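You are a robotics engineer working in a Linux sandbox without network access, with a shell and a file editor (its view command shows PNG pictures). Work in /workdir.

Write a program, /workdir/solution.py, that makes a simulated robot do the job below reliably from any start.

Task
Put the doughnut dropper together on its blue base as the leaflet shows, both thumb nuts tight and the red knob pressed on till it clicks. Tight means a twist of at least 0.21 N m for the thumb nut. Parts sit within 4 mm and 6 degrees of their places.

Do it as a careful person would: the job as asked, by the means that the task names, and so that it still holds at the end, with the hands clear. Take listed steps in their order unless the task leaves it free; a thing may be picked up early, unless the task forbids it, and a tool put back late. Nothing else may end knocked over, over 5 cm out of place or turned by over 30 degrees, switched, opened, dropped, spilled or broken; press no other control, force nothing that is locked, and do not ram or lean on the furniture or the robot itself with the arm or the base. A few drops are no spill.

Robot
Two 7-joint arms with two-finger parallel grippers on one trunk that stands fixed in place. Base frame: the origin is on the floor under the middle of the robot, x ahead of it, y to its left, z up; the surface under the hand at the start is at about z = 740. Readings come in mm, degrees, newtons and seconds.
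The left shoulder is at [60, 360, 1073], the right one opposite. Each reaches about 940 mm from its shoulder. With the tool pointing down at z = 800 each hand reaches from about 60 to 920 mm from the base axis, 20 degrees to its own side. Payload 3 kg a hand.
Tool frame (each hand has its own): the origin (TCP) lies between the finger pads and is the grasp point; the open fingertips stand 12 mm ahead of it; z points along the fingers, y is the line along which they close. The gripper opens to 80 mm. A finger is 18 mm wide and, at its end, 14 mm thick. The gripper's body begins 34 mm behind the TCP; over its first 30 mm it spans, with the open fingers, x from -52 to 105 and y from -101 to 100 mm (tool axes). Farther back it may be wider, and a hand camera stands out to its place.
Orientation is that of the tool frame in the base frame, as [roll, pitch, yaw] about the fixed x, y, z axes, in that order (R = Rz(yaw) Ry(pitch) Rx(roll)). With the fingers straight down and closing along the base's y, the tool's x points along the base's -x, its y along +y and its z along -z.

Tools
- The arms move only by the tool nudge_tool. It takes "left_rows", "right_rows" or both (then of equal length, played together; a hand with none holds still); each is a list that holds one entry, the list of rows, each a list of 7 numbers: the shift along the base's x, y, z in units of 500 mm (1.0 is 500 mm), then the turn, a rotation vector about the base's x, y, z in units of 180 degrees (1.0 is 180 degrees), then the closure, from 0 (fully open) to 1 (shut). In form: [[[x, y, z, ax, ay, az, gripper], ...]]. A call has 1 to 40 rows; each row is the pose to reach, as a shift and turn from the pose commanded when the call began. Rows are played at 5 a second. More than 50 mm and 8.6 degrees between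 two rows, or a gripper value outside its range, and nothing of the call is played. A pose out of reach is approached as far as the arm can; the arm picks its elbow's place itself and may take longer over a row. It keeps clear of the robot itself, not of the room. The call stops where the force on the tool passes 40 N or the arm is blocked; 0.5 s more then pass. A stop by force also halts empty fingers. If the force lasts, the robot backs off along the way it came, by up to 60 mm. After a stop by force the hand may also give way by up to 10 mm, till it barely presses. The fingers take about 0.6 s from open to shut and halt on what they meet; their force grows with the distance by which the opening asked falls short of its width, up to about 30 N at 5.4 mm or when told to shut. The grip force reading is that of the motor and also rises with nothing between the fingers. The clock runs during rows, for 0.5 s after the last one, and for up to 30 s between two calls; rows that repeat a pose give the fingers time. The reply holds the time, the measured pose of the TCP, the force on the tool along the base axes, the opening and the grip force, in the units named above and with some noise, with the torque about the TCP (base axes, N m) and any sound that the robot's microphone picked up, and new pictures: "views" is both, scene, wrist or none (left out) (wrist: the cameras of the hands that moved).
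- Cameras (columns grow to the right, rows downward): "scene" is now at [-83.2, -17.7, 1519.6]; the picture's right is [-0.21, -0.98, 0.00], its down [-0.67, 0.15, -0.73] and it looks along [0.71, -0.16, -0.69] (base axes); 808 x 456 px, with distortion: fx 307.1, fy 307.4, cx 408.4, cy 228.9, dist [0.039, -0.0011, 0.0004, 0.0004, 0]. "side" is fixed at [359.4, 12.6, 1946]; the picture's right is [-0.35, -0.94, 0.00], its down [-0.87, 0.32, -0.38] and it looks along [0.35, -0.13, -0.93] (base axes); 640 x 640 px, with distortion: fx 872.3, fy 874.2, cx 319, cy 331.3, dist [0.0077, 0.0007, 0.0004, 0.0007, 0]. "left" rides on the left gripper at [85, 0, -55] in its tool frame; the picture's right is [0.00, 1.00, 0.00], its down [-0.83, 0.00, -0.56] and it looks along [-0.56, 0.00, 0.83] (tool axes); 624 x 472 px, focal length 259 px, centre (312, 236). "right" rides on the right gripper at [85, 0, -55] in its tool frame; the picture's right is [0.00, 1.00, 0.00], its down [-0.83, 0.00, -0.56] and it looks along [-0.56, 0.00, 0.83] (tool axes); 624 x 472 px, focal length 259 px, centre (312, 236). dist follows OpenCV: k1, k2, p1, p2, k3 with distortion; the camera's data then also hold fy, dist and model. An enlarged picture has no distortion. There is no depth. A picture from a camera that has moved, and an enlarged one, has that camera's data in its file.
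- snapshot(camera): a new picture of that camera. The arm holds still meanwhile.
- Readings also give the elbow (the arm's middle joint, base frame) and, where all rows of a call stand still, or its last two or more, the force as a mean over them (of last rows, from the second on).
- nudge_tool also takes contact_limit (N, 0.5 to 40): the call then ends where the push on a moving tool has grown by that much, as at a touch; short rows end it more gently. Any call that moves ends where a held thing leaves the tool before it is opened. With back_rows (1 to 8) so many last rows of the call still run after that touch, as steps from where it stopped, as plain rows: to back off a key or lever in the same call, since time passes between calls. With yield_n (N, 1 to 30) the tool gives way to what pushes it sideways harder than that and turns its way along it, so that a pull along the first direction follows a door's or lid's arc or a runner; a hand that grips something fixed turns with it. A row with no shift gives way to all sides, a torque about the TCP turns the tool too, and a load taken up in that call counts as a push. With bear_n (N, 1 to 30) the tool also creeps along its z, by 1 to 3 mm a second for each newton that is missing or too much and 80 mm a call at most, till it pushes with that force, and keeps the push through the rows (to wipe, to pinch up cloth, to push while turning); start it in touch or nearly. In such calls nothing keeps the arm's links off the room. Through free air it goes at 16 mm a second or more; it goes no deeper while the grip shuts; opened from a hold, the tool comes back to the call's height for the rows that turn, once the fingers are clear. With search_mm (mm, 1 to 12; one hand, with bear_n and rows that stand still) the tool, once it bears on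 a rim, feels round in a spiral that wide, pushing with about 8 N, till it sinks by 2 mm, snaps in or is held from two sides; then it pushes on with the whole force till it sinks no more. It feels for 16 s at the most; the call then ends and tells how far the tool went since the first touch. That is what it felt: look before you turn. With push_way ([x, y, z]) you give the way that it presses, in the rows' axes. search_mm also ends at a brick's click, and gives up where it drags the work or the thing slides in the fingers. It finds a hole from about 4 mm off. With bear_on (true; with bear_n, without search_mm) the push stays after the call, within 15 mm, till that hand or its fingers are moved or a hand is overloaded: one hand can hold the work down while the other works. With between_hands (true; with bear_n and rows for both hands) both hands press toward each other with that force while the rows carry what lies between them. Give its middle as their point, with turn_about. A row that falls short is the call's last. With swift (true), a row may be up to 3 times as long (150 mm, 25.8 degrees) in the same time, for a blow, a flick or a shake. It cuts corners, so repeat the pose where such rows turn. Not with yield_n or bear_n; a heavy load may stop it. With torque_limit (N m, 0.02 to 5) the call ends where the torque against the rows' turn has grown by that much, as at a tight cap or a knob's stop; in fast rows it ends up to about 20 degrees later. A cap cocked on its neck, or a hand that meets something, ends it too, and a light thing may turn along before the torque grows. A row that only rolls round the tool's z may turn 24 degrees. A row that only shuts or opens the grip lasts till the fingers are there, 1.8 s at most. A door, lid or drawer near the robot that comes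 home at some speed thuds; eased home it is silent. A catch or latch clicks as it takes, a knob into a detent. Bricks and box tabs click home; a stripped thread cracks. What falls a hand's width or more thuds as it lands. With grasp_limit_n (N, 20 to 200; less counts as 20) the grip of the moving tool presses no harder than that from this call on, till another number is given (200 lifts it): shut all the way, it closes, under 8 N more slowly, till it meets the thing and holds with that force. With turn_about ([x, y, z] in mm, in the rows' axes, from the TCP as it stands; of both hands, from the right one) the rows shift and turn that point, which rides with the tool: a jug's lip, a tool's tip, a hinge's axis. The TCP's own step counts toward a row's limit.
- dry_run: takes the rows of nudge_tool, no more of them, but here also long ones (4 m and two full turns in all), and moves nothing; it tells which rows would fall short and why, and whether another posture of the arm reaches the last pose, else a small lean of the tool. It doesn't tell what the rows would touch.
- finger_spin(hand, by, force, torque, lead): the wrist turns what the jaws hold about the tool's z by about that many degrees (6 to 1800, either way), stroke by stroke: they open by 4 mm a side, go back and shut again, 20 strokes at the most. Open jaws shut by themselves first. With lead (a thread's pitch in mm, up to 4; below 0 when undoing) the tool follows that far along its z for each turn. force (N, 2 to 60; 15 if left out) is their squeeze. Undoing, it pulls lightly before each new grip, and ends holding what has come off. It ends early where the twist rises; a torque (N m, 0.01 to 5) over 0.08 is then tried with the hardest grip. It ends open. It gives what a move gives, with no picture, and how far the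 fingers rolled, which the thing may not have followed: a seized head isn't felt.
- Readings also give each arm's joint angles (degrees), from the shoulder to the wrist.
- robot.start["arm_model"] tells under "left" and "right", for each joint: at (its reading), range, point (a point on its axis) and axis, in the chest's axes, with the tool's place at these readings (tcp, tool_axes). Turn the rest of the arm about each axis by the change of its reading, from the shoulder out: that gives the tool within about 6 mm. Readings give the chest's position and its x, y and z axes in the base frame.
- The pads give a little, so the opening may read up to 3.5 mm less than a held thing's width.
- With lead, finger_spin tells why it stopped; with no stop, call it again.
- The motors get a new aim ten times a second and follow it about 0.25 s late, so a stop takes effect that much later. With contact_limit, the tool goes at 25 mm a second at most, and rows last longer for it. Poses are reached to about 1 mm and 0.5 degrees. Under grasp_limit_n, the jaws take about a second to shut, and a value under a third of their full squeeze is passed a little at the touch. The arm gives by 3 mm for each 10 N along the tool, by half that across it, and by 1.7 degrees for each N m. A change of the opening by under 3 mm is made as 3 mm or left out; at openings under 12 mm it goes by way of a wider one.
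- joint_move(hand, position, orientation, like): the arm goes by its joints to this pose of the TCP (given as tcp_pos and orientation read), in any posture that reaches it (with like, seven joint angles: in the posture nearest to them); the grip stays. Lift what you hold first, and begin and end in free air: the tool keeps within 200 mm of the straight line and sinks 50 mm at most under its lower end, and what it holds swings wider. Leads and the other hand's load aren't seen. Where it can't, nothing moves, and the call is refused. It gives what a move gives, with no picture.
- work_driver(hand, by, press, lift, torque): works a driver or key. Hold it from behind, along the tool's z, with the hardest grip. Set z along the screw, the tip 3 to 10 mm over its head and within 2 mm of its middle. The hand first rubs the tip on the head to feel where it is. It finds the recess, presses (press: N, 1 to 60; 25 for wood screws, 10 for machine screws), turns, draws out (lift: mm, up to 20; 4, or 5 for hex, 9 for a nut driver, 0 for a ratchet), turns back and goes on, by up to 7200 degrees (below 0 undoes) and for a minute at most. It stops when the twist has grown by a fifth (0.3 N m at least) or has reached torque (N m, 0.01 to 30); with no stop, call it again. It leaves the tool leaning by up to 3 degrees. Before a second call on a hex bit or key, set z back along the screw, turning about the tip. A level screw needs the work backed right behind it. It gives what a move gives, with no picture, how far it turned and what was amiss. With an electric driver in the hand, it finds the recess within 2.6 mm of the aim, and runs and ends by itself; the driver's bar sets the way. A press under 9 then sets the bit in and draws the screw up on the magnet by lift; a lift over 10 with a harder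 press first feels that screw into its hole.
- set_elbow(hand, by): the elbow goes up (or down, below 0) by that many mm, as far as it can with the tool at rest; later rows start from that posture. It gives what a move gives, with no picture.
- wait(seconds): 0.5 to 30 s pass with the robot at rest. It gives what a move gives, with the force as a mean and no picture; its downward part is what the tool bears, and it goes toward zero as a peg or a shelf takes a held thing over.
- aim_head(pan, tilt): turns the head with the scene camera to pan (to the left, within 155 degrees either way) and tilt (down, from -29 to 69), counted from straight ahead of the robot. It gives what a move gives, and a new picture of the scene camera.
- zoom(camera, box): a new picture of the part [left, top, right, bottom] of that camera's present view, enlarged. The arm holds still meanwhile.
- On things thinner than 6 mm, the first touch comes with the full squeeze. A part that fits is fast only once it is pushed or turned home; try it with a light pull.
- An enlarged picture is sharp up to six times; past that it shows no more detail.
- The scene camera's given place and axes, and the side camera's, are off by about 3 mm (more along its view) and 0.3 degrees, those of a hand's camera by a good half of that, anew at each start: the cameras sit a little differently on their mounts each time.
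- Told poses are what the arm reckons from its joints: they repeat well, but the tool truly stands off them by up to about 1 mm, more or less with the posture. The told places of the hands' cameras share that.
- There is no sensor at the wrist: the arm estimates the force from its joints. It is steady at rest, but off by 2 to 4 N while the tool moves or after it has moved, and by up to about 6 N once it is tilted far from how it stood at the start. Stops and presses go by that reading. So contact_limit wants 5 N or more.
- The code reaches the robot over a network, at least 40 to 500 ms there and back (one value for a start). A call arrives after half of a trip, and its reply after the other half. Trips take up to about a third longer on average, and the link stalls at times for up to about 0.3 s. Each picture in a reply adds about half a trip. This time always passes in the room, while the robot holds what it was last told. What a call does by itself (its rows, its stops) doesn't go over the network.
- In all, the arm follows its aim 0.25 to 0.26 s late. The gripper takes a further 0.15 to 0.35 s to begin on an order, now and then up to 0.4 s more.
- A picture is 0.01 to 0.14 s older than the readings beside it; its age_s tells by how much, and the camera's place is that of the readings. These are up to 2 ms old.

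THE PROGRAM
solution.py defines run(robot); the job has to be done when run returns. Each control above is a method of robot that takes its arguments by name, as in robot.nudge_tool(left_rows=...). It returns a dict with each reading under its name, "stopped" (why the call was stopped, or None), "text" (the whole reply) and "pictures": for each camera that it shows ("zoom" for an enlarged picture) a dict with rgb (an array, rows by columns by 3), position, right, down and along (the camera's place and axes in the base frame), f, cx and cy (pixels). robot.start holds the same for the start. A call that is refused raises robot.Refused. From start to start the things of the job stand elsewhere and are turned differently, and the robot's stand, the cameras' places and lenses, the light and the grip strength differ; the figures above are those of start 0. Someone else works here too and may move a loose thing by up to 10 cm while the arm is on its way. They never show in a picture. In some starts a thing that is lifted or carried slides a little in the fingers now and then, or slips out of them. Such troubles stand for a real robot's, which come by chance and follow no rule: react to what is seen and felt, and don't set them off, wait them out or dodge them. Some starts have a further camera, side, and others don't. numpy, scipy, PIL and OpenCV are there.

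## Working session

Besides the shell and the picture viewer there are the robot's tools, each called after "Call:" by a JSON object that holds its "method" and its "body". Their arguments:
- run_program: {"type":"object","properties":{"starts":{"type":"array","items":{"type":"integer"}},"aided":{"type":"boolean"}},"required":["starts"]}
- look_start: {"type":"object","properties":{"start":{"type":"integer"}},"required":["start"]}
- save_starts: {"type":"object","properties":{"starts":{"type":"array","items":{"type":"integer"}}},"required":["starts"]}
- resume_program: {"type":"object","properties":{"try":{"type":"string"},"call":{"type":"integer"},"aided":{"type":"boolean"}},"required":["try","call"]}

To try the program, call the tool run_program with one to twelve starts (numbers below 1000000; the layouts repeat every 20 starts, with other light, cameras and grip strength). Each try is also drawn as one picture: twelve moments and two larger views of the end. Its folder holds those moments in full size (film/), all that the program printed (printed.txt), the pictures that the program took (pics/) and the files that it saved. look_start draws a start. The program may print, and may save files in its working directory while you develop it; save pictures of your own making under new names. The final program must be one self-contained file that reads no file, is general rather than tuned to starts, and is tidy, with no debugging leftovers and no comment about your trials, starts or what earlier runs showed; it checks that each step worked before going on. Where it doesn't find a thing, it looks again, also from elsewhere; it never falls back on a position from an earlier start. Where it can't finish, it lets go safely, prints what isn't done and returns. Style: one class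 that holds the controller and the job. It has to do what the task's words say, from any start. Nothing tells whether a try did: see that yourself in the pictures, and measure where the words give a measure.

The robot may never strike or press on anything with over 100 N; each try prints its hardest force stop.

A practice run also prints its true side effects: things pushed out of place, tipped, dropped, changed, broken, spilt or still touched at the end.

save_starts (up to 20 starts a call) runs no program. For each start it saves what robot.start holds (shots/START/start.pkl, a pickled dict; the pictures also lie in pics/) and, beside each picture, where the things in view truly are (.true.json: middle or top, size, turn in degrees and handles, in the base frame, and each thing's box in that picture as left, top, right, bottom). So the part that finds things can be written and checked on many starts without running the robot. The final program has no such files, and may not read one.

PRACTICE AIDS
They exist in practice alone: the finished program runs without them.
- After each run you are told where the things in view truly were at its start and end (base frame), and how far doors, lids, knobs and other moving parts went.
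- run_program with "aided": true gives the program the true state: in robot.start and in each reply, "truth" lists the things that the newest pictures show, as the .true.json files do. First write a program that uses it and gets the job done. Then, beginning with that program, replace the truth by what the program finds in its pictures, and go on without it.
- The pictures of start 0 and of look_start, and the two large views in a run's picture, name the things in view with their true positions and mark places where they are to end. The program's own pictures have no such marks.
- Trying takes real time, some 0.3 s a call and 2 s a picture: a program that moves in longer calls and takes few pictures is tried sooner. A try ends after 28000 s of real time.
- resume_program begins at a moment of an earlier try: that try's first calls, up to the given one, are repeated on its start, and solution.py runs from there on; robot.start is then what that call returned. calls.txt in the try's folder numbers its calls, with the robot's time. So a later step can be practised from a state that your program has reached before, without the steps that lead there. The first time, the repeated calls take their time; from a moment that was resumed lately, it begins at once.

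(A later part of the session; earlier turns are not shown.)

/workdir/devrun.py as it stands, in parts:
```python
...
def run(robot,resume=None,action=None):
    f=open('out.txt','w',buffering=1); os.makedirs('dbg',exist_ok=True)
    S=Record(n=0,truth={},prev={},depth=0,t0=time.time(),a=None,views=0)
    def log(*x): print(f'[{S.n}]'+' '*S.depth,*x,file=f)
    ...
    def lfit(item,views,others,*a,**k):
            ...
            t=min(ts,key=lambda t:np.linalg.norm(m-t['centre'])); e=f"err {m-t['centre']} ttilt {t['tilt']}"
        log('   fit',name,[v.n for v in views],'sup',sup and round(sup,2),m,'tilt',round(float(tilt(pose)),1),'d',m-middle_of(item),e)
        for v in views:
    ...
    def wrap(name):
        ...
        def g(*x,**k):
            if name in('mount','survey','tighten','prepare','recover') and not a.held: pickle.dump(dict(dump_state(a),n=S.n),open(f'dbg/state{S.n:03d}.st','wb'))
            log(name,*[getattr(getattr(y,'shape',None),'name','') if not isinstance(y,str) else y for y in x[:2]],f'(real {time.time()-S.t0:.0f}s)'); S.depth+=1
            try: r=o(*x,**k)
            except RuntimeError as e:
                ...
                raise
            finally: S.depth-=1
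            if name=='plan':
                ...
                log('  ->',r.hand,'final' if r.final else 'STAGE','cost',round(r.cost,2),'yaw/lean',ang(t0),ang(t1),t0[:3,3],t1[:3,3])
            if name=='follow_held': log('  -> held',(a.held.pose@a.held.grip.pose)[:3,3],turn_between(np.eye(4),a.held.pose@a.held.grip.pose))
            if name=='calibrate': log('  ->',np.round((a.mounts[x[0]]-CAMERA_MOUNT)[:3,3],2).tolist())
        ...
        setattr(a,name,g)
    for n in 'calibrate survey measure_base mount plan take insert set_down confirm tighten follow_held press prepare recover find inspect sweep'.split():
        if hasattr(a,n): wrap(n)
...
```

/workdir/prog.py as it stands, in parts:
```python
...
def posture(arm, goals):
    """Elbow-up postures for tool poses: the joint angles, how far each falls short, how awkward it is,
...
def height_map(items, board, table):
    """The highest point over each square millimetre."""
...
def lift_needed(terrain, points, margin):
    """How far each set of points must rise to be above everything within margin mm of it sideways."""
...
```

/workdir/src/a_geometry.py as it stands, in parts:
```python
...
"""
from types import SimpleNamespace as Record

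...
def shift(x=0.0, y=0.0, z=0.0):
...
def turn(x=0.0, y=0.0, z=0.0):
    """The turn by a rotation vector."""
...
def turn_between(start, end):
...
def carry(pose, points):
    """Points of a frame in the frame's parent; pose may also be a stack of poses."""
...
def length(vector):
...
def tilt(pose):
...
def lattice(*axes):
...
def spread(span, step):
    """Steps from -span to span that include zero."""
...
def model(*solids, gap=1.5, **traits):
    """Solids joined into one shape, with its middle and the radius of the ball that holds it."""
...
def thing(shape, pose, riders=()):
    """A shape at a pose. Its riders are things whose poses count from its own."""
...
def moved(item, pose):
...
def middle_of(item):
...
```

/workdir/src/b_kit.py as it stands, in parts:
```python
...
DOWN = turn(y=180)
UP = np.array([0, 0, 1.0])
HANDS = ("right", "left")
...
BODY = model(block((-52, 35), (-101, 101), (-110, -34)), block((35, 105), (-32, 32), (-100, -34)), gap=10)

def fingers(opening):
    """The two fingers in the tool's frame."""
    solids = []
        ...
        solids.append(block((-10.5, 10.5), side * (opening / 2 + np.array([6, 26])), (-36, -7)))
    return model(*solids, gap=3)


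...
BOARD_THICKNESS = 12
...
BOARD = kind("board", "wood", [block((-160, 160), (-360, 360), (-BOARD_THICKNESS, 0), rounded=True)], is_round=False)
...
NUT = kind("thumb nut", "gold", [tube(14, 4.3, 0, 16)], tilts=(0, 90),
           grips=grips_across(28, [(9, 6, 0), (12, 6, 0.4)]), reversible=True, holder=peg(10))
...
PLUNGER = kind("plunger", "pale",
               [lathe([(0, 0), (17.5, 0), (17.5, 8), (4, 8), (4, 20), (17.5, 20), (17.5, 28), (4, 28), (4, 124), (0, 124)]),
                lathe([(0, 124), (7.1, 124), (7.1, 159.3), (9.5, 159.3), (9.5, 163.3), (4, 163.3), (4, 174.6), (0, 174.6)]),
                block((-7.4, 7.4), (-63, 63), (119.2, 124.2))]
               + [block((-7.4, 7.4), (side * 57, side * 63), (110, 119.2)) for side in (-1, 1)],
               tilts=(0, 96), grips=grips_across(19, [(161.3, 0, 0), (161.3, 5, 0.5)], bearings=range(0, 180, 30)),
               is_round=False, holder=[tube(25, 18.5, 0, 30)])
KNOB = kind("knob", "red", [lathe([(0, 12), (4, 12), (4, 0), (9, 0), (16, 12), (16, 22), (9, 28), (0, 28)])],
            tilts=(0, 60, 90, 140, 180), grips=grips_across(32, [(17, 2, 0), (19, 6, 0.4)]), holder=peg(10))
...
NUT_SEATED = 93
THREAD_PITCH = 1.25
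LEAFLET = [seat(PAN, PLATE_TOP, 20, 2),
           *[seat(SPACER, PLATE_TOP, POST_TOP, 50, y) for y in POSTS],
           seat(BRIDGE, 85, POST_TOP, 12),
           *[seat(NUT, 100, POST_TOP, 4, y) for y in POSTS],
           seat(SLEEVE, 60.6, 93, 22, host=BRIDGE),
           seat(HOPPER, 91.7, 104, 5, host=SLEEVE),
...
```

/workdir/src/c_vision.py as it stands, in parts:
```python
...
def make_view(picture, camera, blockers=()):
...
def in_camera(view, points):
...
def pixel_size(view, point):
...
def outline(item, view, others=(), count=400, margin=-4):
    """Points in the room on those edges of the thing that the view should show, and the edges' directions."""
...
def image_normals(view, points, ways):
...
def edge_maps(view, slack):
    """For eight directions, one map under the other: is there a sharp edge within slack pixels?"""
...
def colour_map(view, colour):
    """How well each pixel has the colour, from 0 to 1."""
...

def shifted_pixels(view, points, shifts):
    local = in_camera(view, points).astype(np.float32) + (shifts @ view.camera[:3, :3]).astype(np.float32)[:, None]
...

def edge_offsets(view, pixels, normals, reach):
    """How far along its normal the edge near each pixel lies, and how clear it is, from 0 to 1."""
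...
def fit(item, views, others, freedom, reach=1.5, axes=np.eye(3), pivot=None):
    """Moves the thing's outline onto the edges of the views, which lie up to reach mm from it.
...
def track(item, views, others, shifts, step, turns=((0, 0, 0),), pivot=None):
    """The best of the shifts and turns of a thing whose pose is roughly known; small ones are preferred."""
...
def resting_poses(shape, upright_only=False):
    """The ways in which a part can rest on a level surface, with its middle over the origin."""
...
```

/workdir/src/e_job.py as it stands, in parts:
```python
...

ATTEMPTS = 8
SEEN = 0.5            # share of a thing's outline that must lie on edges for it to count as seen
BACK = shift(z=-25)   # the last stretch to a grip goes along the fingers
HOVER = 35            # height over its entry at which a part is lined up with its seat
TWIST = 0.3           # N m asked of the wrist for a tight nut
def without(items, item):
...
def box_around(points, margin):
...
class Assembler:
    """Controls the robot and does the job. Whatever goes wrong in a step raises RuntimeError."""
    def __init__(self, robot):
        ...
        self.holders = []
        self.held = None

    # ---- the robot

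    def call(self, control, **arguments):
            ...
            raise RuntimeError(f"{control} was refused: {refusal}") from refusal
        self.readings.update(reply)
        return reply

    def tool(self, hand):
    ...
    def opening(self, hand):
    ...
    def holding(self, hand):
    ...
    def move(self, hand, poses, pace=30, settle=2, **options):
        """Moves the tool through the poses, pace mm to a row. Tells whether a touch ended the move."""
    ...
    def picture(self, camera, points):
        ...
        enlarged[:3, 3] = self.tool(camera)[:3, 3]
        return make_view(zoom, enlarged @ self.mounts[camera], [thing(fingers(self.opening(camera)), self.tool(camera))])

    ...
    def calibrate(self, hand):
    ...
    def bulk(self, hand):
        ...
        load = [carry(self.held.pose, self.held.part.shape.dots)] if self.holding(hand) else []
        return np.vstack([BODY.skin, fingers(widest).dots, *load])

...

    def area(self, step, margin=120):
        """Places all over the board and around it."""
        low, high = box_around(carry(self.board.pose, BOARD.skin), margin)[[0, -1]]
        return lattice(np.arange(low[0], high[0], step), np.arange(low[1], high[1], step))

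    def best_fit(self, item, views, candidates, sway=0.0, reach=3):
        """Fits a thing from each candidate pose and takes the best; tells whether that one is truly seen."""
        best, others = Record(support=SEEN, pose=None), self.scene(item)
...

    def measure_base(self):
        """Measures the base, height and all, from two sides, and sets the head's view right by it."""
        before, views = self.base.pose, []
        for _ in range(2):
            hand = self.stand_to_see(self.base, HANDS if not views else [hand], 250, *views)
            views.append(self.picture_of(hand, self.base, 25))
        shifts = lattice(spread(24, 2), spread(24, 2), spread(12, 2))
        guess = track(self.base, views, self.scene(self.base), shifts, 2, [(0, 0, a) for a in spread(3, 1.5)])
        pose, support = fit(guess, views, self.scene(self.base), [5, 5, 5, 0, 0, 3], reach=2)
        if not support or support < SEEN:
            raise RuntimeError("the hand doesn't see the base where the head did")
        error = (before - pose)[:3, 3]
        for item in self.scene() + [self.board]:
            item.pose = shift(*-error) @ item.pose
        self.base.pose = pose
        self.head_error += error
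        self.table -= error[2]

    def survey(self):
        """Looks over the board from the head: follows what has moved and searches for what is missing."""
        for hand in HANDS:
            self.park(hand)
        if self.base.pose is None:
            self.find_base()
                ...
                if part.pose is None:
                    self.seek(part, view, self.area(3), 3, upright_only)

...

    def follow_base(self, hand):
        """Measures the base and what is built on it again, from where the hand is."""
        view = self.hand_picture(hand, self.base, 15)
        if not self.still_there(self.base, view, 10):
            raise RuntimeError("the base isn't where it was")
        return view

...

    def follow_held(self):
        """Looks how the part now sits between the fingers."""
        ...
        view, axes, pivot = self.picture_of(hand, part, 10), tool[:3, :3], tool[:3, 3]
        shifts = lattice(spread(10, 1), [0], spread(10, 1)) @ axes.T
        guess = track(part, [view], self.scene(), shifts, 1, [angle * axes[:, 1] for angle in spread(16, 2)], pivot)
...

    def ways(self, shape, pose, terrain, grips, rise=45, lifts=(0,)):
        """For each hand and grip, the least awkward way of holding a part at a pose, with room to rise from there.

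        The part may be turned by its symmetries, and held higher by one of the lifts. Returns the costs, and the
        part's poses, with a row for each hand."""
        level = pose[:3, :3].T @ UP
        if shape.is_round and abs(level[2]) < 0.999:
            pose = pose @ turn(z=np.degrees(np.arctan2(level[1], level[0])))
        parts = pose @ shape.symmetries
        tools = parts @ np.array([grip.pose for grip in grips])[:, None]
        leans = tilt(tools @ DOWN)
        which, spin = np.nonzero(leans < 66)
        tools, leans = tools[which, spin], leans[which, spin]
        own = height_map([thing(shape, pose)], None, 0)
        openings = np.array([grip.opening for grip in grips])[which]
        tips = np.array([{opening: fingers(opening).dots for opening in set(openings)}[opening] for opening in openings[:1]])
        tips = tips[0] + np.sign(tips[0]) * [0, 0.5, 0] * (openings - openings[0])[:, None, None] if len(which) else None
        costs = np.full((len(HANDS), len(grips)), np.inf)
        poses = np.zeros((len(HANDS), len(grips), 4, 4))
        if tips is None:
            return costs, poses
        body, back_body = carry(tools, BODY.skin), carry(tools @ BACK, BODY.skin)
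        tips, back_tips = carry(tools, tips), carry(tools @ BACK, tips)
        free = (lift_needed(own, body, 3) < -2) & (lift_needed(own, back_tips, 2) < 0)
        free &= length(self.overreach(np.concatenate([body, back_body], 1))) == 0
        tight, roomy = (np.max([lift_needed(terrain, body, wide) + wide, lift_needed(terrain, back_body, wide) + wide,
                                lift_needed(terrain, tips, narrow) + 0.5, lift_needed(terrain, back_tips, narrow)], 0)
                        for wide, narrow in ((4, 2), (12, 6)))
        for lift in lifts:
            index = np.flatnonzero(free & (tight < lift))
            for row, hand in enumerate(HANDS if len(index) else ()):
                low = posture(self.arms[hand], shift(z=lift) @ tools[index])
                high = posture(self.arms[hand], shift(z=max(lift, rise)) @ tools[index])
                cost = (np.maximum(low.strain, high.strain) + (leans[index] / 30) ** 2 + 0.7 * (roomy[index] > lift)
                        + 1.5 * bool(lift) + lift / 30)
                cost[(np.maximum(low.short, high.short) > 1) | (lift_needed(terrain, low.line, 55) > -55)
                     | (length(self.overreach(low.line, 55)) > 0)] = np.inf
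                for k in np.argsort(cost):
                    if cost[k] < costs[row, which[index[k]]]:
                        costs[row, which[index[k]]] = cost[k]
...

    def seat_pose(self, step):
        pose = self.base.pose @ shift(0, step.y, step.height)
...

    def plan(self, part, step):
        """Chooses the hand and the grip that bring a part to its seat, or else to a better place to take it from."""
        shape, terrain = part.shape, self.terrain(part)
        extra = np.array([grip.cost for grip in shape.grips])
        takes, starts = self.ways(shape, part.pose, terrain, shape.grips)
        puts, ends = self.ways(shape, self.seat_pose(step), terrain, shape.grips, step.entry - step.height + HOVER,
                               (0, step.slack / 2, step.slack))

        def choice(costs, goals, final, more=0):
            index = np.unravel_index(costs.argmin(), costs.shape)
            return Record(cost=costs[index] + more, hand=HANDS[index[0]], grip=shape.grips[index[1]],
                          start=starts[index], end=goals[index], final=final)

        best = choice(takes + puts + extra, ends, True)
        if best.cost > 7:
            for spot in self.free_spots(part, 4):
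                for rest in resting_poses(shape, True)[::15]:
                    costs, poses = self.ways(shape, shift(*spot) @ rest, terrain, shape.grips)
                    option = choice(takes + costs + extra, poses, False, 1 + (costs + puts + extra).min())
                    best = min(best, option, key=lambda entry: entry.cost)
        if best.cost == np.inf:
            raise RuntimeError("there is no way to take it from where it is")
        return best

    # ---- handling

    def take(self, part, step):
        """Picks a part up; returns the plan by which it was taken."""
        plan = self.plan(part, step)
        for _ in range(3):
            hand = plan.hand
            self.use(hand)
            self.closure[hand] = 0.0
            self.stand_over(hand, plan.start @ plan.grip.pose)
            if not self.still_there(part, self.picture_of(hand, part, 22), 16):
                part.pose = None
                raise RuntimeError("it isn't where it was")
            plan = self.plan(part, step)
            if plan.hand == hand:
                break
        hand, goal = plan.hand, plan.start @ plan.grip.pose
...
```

View /workdir/tmp/a.png

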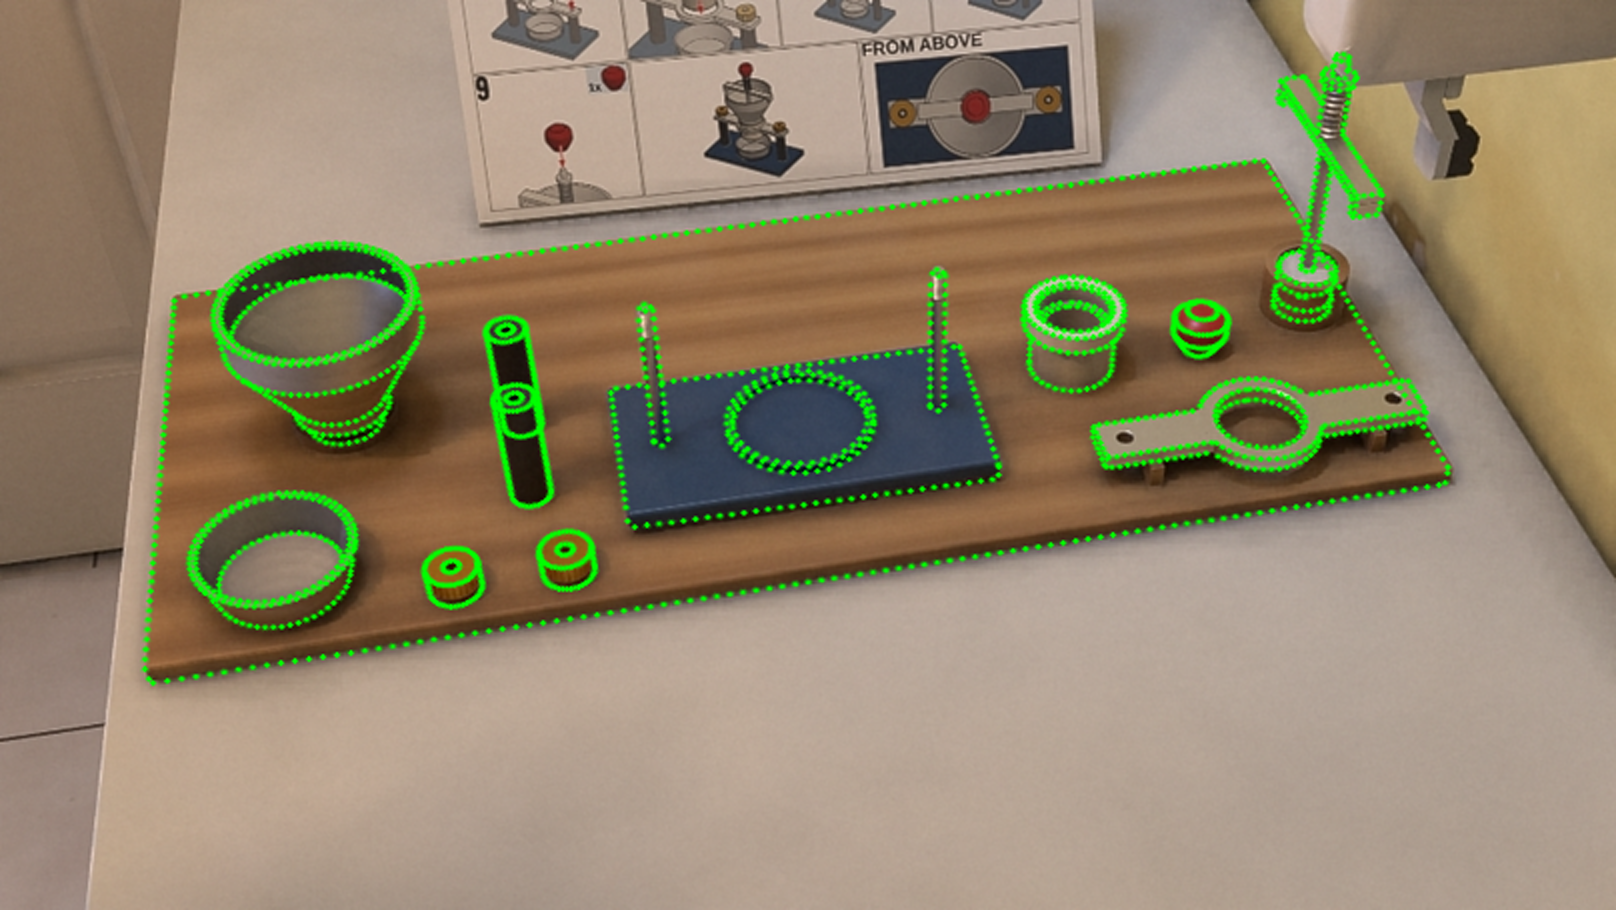

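```bash
cd /workdir && python3 - <<'E'
p='src/c_vision.py'; s=open(p).read()
old=s[s.index('def shifted_pixels'):s.index('def edge_offsets')]
new='''def look_up(image, view, points, shifts, layers=0):
    """The image's values at the points after each of the shifts, and which of them lie in the picture."""
    local, steps = np.float32(in_camera(view, points).T), np.float32(shifts @ view.camera[:3, :3]).T
    x, y, z = (step[:, None] + place for step, place in zip(steps, local))
    scale = np.float32(view.f) / np.maximum(z, 1)
    (left, top), (width, height) = np.float32(view.centre - 0.5), view.size.tolist()
    x, y = x * scale + left, y * scale + top
    inside = (x > 1) & (x < width - 2) & (y > 1) & (y < height - 2)
    return cv2.remap(image, x, y + np.float32(layers * height), cv2.INTER_LINEAR) * inside, inside.sum(1)


def colour_share(item, view, shifts):
    """How much of the thing has its own colour after each of the shifts."""
    values, counts = look_up(colour_map(view, item.shape.colour), view, carry(item.pose, item.shape.dots[:40]), shifts)
    return values.sum(1) / np.maximum(counts, 20)


def match(item, view, shifts, step, others=()):
    """How well the thing's outline lies on edges after each of the shifts, which are step apart."""
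    pixel = pixel_size(view, middle_of(item))
    points, ways = outline(item, view, others, count=180, margin=abs(shifts).max() / pixel)
    if len(points) < 10:
        return np.zeros(len(shifts))
    normals = image_normals(view, points, ways)
    directions = np.round(np.arctan2(normals[:, 1], normals[:, 0]) * 8 / np.pi) % 8
    values, counts = look_up(edge_maps(view, 0.5 * step / pixel), view, points, shifts, directions)
    return values.sum(1) / np.maximum(counts, 0.6 * counts.max() + 1)


'''
s=s.replace(old,new)
open(p,'w').write(s)

p='src/b_kit.py'; s=open(p).read()
s=s.replace("    return model(*solids, gap=3)\n","    return model(*solids, gap=5)\n")
s=s.replace("tilts=(0, 96)","tilts=(0, 93)")
open(p,'w').write(s)

p='src/e_job.py'; s=open(p).read()
def rep(a,b,new):
    global s
    i=s.index(a); j=s.index(b,i) if b else len(s); s=s[:i]+new+s[j:]
s=s.replace('''        self.held = None

    # ---- the robot''','''        self.held = None
        self.clicked = False

    # ---- the robot''')
s=s.replace('''        self.readings.update(reply)
        return reply''','''        self.readings.update(reply)
        self.clicked |= "snap" in reply["text"] or "click" in reply["text"]
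        return reply''')
s=s.replace("fingers(widest).dots","fingers(widest).skin")
rep("    def area(","    def best_fit",'''    def area(self, step, margin=120):
        """Places within reach on the board and around it."""
        low, high = box_around(carry(self.board.pose, BOARD.skin), margin)[[0, -1]]
        places = lattice(np.arange(low[0], high[0], step), np.arange(low[1], high[1], step))
        return places[np.any([length(places - arm.points[0, :2]) < 900 for arm in self.arms.values()], 0)]

''')
rep("    def measure_base","    def survey",'''    def measure_base(self):
        """Measures the base, height and all, from two sides, and sets the head's view right by it."""
        guess, hands, view, poses = self.base, HANDS, None, []
        for _ in range(2):
            hands = [self.stand_to_see(guess, hands, 230, view)]
            view = self.picture_of(hands[0], guess, 25)
            shifts = lattice(spread(26, 2), spread(20, 2), spread(12, 2))
            guess = track(guess, [view], self.loose_known(), shifts, 2, [(0, 0, angle) for angle in spread(3, 1.5)])
            guess = track(guess, [view], self.loose_known(), lattice(*[spread(3, 1)] * 3), 1)
            guess.pose, support = fit(guess, [view], self.loose_known(), [5, 5, 5, 0, 0, 3], reach=2)
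            if not support or support < SEEN:
                raise RuntimeError("the hand doesn't see the base where the head did")
            poses.append(guess.pose)
        guess.pose[:3, 3] = np.mean(poses, 0)[:3, 3]
        error = (self.base.pose - guess.pose)[:3, 3]
        for item in self.scene() + [self.board]:
            item.pose = shift(*-error) @ item.pose
        self.base.pose = guess.pose
        self.head_error += error
        self.table = self.base.pose[2, 3] - BOARD_THICKNESS
        self.board.pose[2, 3] = self.base.pose[2, 3]

'''.replace("self.loose_known()","self.scene(self.base)"))
s=s.replace("self.seek(part, view, self.area(3), 3, upright_only)","step = float(np.clip(part.shape.radius / 12, 3, 5))\n                    self.seek(part, view, self.area(step), step, upright_only)")
rep("    def ways(","    def seat_pose",'''    def ways(self, shape, pose, terrain, grips, rise=45, lifts=(0,)):
        """For each hand and grip, the least awkward way of holding a part at a pose, with room to rise from there.

        The part may be turned by its symmetries, and held higher by one of the lifts. Returns the costs, and the
        part's poses, with a row for each hand."""
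        costs = np.full((len(HANDS), len(grips)), np.inf)
        poses = np.zeros((len(HANDS), len(grips), 4, 4))
        level = pose[:3, :3].T @ UP
        if shape.is_round and abs(level[2]) < 0.999:
            pose = pose @ turn(z=np.degrees(np.arctan2(level[1], level[0])))
        parts = pose @ shape.symmetries
        tools = parts @ np.array([grip.pose for grip in grips])[:, None]
        which, spin = np.nonzero(tilt(tools @ DOWN) < 66)
        tools = tools[which, spin]
        tips = np.array([fingers(grip.opening).skin for grip in grips])[which]
        body, back_body = carry(tools, BODY.skin), carry(tools @ BACK, BODY.skin)
        tips, back_tips = carry(tools, tips), carry(tools @ BACK, tips)
        own = height_map([thing(shape, pose)], None, 0)
        free = (lift_needed(own, body, 3) < -2) & (lift_needed(own, back_tips, 2) < 0)
        free &= length(self.overreach(np.concatenate([body, back_body], 1))) == 0
        tight, roomy = (np.max([lift_needed(terrain, body, wide) + wide, lift_needed(terrain, back_body, wide) + wide,
                                lift_needed(terrain, tips, narrow) + 0.5, lift_needed(terrain, back_tips, narrow)], 0)
                        for wide, narrow in ((4, 2), (12, 6)))
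        for lift in lifts:
            index = np.flatnonzero(free & (tight < lift))
            for row, hand in enumerate(HANDS if len(index) else ()):
                low = posture(self.arms[hand], shift(z=lift) @ tools[index])
                high = posture(self.arms[hand], shift(z=max(lift, rise)) @ tools[index])
                cost = (np.maximum(low.strain, high.strain) + (tilt(tools[index] @ DOWN) / 30) ** 2
                        + 0.7 * (roomy[index] > lift) + 1.5 * bool(lift) + lift / 30)
                cost[(np.maximum(low.short, high.short) > 1) | (lift_needed(terrain, low.line, 55) > -55)
                     | (length(self.overreach(low.line, 55)) > 0)] = np.inf
                for k in np.argsort(cost):
                    if cost[k] < costs[row, which[index[k]]]:
                        costs[row, which[index[k]]] = cost[k]
                        poses[row, which[index[k]]] = shift(z=lift) @ parts[spin[index[k]]]
        return costs, poses

''')
rep("    def plan(",None,'''    def plan(self, part, step):
        """Chooses the hand and the grip that bring a part to its seat, or else to a better place to take it from.

        A part that is held keeps its hand and grip. Without a step it is only to be put down."""
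        shape, terrain = part.shape, self.terrain(part)
        extra = np.array([grip.cost for grip in shape.grips])

        def into_seat(grips):
            return self.ways(shape, self.seat_pose(step), terrain, grips, step.entry - step.height + HOVER,
                             (0, step.slack / 2, step.slack))

        def choice(costs, goals, final, more=0):
            index = np.unravel_index((takes + costs).argmin(), costs.shape)
            return Record(cost=(takes + costs)[index] + more, hand=HANDS[index[0]], grip=grips[index[1]],
                          start=starts[index], end=goals[index], final=final)

        if self.held:
            grips = [Record(pose=np.linalg.inv(self.held.pose), opening=self.held.opening)]
            takes = np.array([[0 if self.holding(hand) else np.inf] for hand in HANDS])
            starts = np.tile(part.pose, (len(HANDS), 1, 1, 1))
        else:
            grips = shape.grips
            takes, starts = self.ways(shape, part.pose, terrain, grips)
            takes = takes + extra
        best = choice(*into_seat(grips), True) if step else Record(cost=np.inf)
        if best.cost > 8 and takes.min() < np.inf:
            puts = into_seat(shape.grips)[0] + extra if step else extra
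            for spot in self.free_spots(part, 4):
                for rest in resting_poses(shape, True)[::15]:
                    onward = (self.ways(shape, shift(*spot) @ rest, terrain, shape.grips)[0] + puts).min()
                    option = choice(*self.ways(shape, shift(*spot) @ rest, terrain, grips), False, 2 + min(onward, 30))
                    best = min(best, option, key=lambda entry: entry.cost)
        if best.cost == np.inf:
            raise RuntimeError("no hand can get at it or bring it on from where it is")
        return best

    # ---- handling

    def take(self, part, step):
        """Looks at a part from close by and picks it up."""
        plan = self.plan(part, step)
        for _ in range(3):
            hand = plan.hand
            self.use(hand)
            self.closure[hand] = 0.0
            self.stand_over(hand, plan.start @ plan.grip.pose)
            if not self.still_there(part, self.picture_of(hand, part, 22), 16):
                part.pose = None
                raise RuntimeError("it isn't where it was")
            plan = self.plan(part, step)
            if plan.hand == hand:
                break
        hand, grip = plan.hand, plan.grip
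        self.reach_for(hand, plan.start @ grip.pose, grip.opening)
        self.set_fingers(hand, 0)
        if not -4.5 < self.opening(hand) - grip.width < 2.5 or self.opening(hand) < 1:
            self.let_go(hand, grip.opening)
            raise RuntimeError("the fingers didn't close on it as they should")
        inside = np.linalg.inv(self.tool(hand)) @ plan.start
        inside[1, 3] = np.linalg.inv(grip.pose)[1, 3]
        self.held = Record(hand=hand, part=part, pose=inside, opening=grip.opening)
        self.move(hand, [shift(z=45) @ self.tool(hand)], pace=15, settle=0)
        self.follow_held()

    def reach_for(self, hand, goal, opening):
        """Brings the open fingers gently around what they are to grip."""
        self.closure[hand] = 1 - opening / 80
        near = goal @ BACK
        self.travel(hand, shift(z=self.headroom(hand, near, self.terrain())) @ near)
        if not (self.feel(hand, near, 2) and self.feel(hand, goal, 2.5)):
            self.move(hand, [self.tool(hand) @ BACK], pace=12)
            raise RuntimeError("something is in the hand's way")

    def let_go(self, hand, opening):
        self.held = None
        self.set_fingers(hand, opening)
        self.move(hand, [self.tool(hand) @ BACK], pace=12, settle=0)

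    def tool_for(self, pose):
        """The tool's pose that puts the held part at a pose."""
        return pose @ np.linalg.inv(self.held.pose)

    def set_down(self, pose):
        """Stands the held part on a free spot."""
        hand, part = self.held.hand, self.held.part
        self.travel(hand, self.tool_for(shift(z=25) @ pose))
        self.follow_held()
        self.move(hand, [self.tool_for(shift(z=10) @ pose)], pace=12)
        if not self.move(hand, [self.tool_for(shift(z=-8) @ pose)], pace=3, settle=0, contact_limit=6):
            raise RuntimeError("there is nothing to stand it on")
        part.pose = pose
        self.let_go(hand, self.held.opening)

    def line_up(self, step):
        """Measures the held part and its seat from close by."""
        hand = self.held.hand
        self.follow_held()
        self.follow_base(hand)
        mouth = carry(self.seat_pose(step), UP * (step.entry - step.height))
        if step.y or step.host is PLUNGER:
            view = self.picture(hand, box_around(mouth[None], 14))
            self.base.pose = fit(self.base, [view], self.scene(self.base), [0.7, 0.7, 0.2, 0, 0, 0], reach=1, pivot=mouth)[0]

    def insert(self, step, end):
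        """Lowers the held part into its seat; end is its planned pose at the moment of letting go."""
        hand, part = self.held.hand, self.held.part
        lift = (carry(end, part.shape.middle) - carry(self.seat_pose(step), part.shape.middle))[2]
        spin = np.linalg.inv(shift(z=lift) @ self.seat_pose(step)) @ end

        def tool_at(height):
            return self.tool_for(shift(z=height - step.height) @ self.seat_pose(step) @ spin)

        self.travel(hand, tool_at(step.entry + HOVER))
        for attempt in range(4):
            self.line_up(step)
            self.go_exactly(hand, tool_at(step.entry + 4))
            self.clicked = False
            if self.feel(hand, tool_at(step.height + lift - (0 if lift > 0.5 else 3)), 5):
                break
            self.move(hand, [shift(z=(tool_at(step.entry + HOVER) - self.tool(hand))[2, 3]) @ self.tool(hand)], pace=15)
        else:
            raise RuntimeError("it doesn't go into its place")
        part.pose = self.seat_pose(step) @ spin
        if step.shape is KNOB:
            self.press(hand)
        self.let_go(hand, min(self.held.opening, self.opening(hand) + 14))

    def press(self, hand):
        """Presses down, harder each time, till the knob clicks."""
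        for limit in (14, 10, 8):
            if not self.clicked:
                self.move(hand, [shift(z=-14) @ self.tool(hand)], pace=2, settle=0, contact_limit=limit)

    def check(self, hand, part, pose):
        """Looks from a little farther back whether a part that was let go sits at the pose, and notes where it is."""
        self.closure[hand] = 0.0
        self.stand_over(hand, self.tool(hand), 45)
        view, others = self.picture_of(hand, part, 12), self.scene(part)
        guess = track(moved(part, pose), [view], others, lattice(spread(2, 1), spread(2, 1), np.arange(-2, 12.0)), 1)
        part.pose, support = fit(guess, [view], others, [1, 1, 1, 1, 1, 2])
        if not support or support < 0.8 * SEEN:
            part.pose = None
            raise RuntimeError("it isn't to be seen in its place")
        if length(middle_of(part) - carry(pose, part.shape.middle)) > 3 or length(turn_between(part.pose, pose)) > 4:
            raise RuntimeError("it doesn't sit right")

    # ---- the job

    def mount(self, step):
        """Brings a part to its place and from then on counts it as a part of the base."""
        parts = [part for part in self.loose if part.shape is step.shape and part.pose is not None]
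        if not parts:
            raise RuntimeError("it is nowhere to be seen")
        part = min(parts, key=lambda part: length(middle_of(part) - self.seat_pose(step)[:3, 3]))
        for _ in range(4):
            self.take(part, step)
            plan = self.plan(part, step)
            if plan.final:
                self.insert(step, plan.end)
                self.check(plan.hand, part, part.pose)
                self.loose = without(self.loose, part)
                self.base.riders.append(thing(part.shape, np.linalg.inv(self.base.pose) @ part.pose))
                return
            self.set_down(plan.end)
        raise RuntimeError("it can't be brought to its place")

    def tighten(self, step):
        """Runs the nut on this step's post down its thread and tightens it."""
        rider = self.base.riders.pop()
        nut = thing(NUT, self.base.pose @ shift(0, step.y, middle_of(rider)[2] - NUT.middle[2]))
        grip = min(NUT.grips, key=lambda grip: grip.cost)
        costs, poses = self.ways(NUT, nut.pose, self.terrain(), [grip])
        self.base.riders.append(rider)
        if costs.min() == np.inf:
            raise RuntimeError("no hand can turn it there")
        hand = HANDS[costs.argmin()]
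        self.use(hand)
        self.reach_for(hand, poses[costs.argmin(), 0] @ grip.pose, grip.opening)
        for _ in range(6):
            if self.call("finger_spin", hand=hand, by=1800, lead=THREAD_PITCH, torque=TWIST)["stopped"]:
                break
        self.let_go(hand, 50)
        self.base.riders.pop()
        self.closure[hand] = 0.0
        self.stand_over(hand, self.tool(hand), 45)
        self.follow_base(hand)
        nut.pose = self.base.pose @ shift(0, step.y, NUT_SEATED)
        self.check(hand, nut, nut.pose)
        self.base.riders.append(thing(NUT, shift(0, step.y, NUT_SEATED)))

    def prepare(self):
        for hand in HANDS:
            self.calibrate(hand)
        self.survey()
        self.measure_base()
        self.note_holders()

    def recover(self):
        """Puts down what is held and looks at everything anew."""
        if self.held:
            self.move(self.held.hand, [shift(z=20) @ self.tool(self.held.hand)], pace=12)
            self.set_down(self.plan(self.held.part, None).end)
        self.survey()

    def persist(self, name, action, *arguments):
        """Does a task, and after each trouble recovers and begins it again."""
        for attempt in range(ATTEMPTS):
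            try:
                if attempt:
                    self.recover()
                return action(*arguments)
            except RuntimeError as trouble:
                print(f"{name}: {trouble}")
        raise RuntimeError(name)

    def run(self):
        self.prepare()
        for step in LEAFLET[len(self.base.riders):]:
            self.persist(step.shape.name, self.mount, step)
            if step.shape is NUT:
                self.tighten(step)
        for hand in HANDS:
            self.park(hand)


def run(robot):
    Assembler(robot).run()
''')
rep("    def follow_base","    def follow_held",'''    def follow_base(self, hand):
        """Measures the base and what is built on it again, from where the hand is."""
        if not self.still_there(self.base, self.picture_of(hand, self.base, 15), 10):
            raise RuntimeError("the base isn't where it was")

''')
s=s.replace('''        return make_view(zoom, enlarged @ self.mounts[camera], [thing(fingers(self.opening(camera)), self.tool(camera))])''','''        blockers = [thing(fingers(self.opening(camera)), self.tool(camera))]
        if self.holding(camera):
            blockers.append(thing(self.held.part.shape, self.tool(camera) @ self.held.pose))
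        return make_view(zoom, enlarged @ self.mounts[camera], blockers)''')
s=s.replace('''        shifts = lattice(spread(10, 1), [0], spread(10, 1)) @ axes.T''','''        del view.blockers[1:]
        shifts = lattice(spread(10, 1), [0], spread(10, 1)) @ axes.T''')
s=s.replace("ATTEMPTS = 8","ATTEMPTS = 3")
open(p,'w').write(s)
p='src/b_kit.py'; s=open(p).read()
s=s.replace("def fingers(opening)","@cache\ndef fingers(opening)")
open(p,'w').write(s)
p='src/a_geometry.py'; s=open(p).read()
s=s.replace("from types import","from functools import cache\nfrom types import")
open(p,'w').write(s)
p='devrun.py'; s=open(p).read()
s=s.replace("confirm tighten","check tighten").replace("""log('  -> held',(a.held.pose@a.held.grip.pose)[:3,3],turn_between(np.eye(4),a.held.pose@a.held.grip.pose))""","""log('  -> held change',(a.held.pose-before)[:3,3],turn_between(before,a.held.pose))""")
s=s.replace("            try: r=o(*x,**k)","            before=a.held and a.held.pose\n            try: r=o(*x,**k)")
s=s.replace("""        log('   fit',name,""","""        if not(S.quiet and (not sup or sup<.6)): log('   fit',name,""").replace("views=0)","views=0,quiet=False)")
s=s.replace("S.depth+=1\n","S.depth+=1; S.quiet=name=='survey'\n").replace("finally: S.depth-=1","finally: S.depth-=1; S.quiet=False")
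open(p,'w').write(s)
E
bash build.sh; python3 t11.py | cut -c1-150 | grep -v '^$' | tail -16; cp dev_solution.py solution.py
```

```text
   List reduced from 285 to 14 due to restriction <14>
   ncalls  tottime  percall  cumtime  percall filename:lineno(function)
        1    0.000    0.000   21.364   21.364 {built-in method builtins.exec}
        1    0.000    0.000   21.364   21.364 <string>:1(<module>)
        1    0.000    0.000   21.364   21.364 /workdir/prog.py:994(survey)
       12    0.181    0.015   19.060    1.588 /workdir/prog.py:540(search)
     2206    0.104    0.000   16.752    0.008 /workdir/prog.py:445(match)
       10    0.009    0.001   15.724    1.572 /workdir/prog.py:934(seek)
     2472    0.349    0.000   14.627    0.006 /workdir/prog.py:372(outline)
     2472    0.674    0.000    5.661    0.002 /workdir/prog.py:352(hidden)
        1    0.000    0.000    5.153    5.153 /workdir/prog.py:954(find_base)
     5305    0.981    0.000    4.487    0.001 /workdir/prog.py:428(look_up)
   177043    3.798    0.000    3.798    0.000 {method 'reduce' of 'numpy.ufunc' objects}
    16599    0.801    0.000    3.725    0.000 /workdir/prog.py:135(depth)
     4310    0.471    0.000    3.563    0.001 /workdir/prog.py:138(edges)
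     3112    0.724    0.000    3.489    0.001 /workdir/prog.py:103(edges)
```

Call:
{"method": "run_program", "body": {"starts": [1], "aided": true}}

```text
start 1: the program ran to its end; ended at 868 s after 289 calls; force stops 0; side effects: none; picture: runs/017_start1/film.png
truly, at the start (base frame, mm): dropper base middle [762.0, -128.0, 807.0], turned -89.0 degrees; drip pan middle [709.0, 162.0, 764.0], turned -89.0 degrees; bridge plate middle [706.0, -383.0, 770.0], turned -89.0 degrees; forming sleeve middle [798.0, -298.0, 774.0], turned -89.0 degrees; batter hopper middle [834.0, 128.0, 795.0], turned -89.0 degrees; dropper plunger middle [824.0, -452.0, 839.0], turned 1.0 degrees; spacer tube middle [750.0, 27.0, 787.0], turned -89.0 degrees; spacer tube middle [810.0, 28.0, 787.0], turned -89.0 degrees; plunger knob middle [799.0, -378.0, 766.0], turned -179.0 degrees; thumb nut middle [685.0, 71.0, 760.0], turned -179.0 degrees; thumb nut middle [685.0, 11.0, 760.0], turned -179.0 degrees
truly, at the end (base frame, mm): dropper base middle [761.0, -127.0, 807.0], turned -90.0 degrees; drip pan middle [761.0, -126.0, 779.0], turned -117.0 degrees; bridge plate middle [760.0, -127.0, 841.0], turned -90.0 degrees; forming sleeve middle [760.0, -126.0, 834.0], turned -135.0 degrees; batter hopper middle [759.0, -127.0, 887.0], turned -135.0 degrees; dropper plunger middle [759.0, -126.0, 898.0], turned 91.0 degrees; spacer tube middle [761.0, -47.0, 802.0], turned 23.0 degrees; spacer tube middle [762.0, -206.0, 802.0], turned -36.0 degrees; plunger knob middle [759.0, -126.0, 989.0], turned -146.0 degrees; thumb nut middle [761.0, -207.0, 853.0], turned 135.0 degrees; thumb nut middle [760.0, -47.0, 853.0], turned -135.0 degrees
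knob: it doesn't go into its place
```

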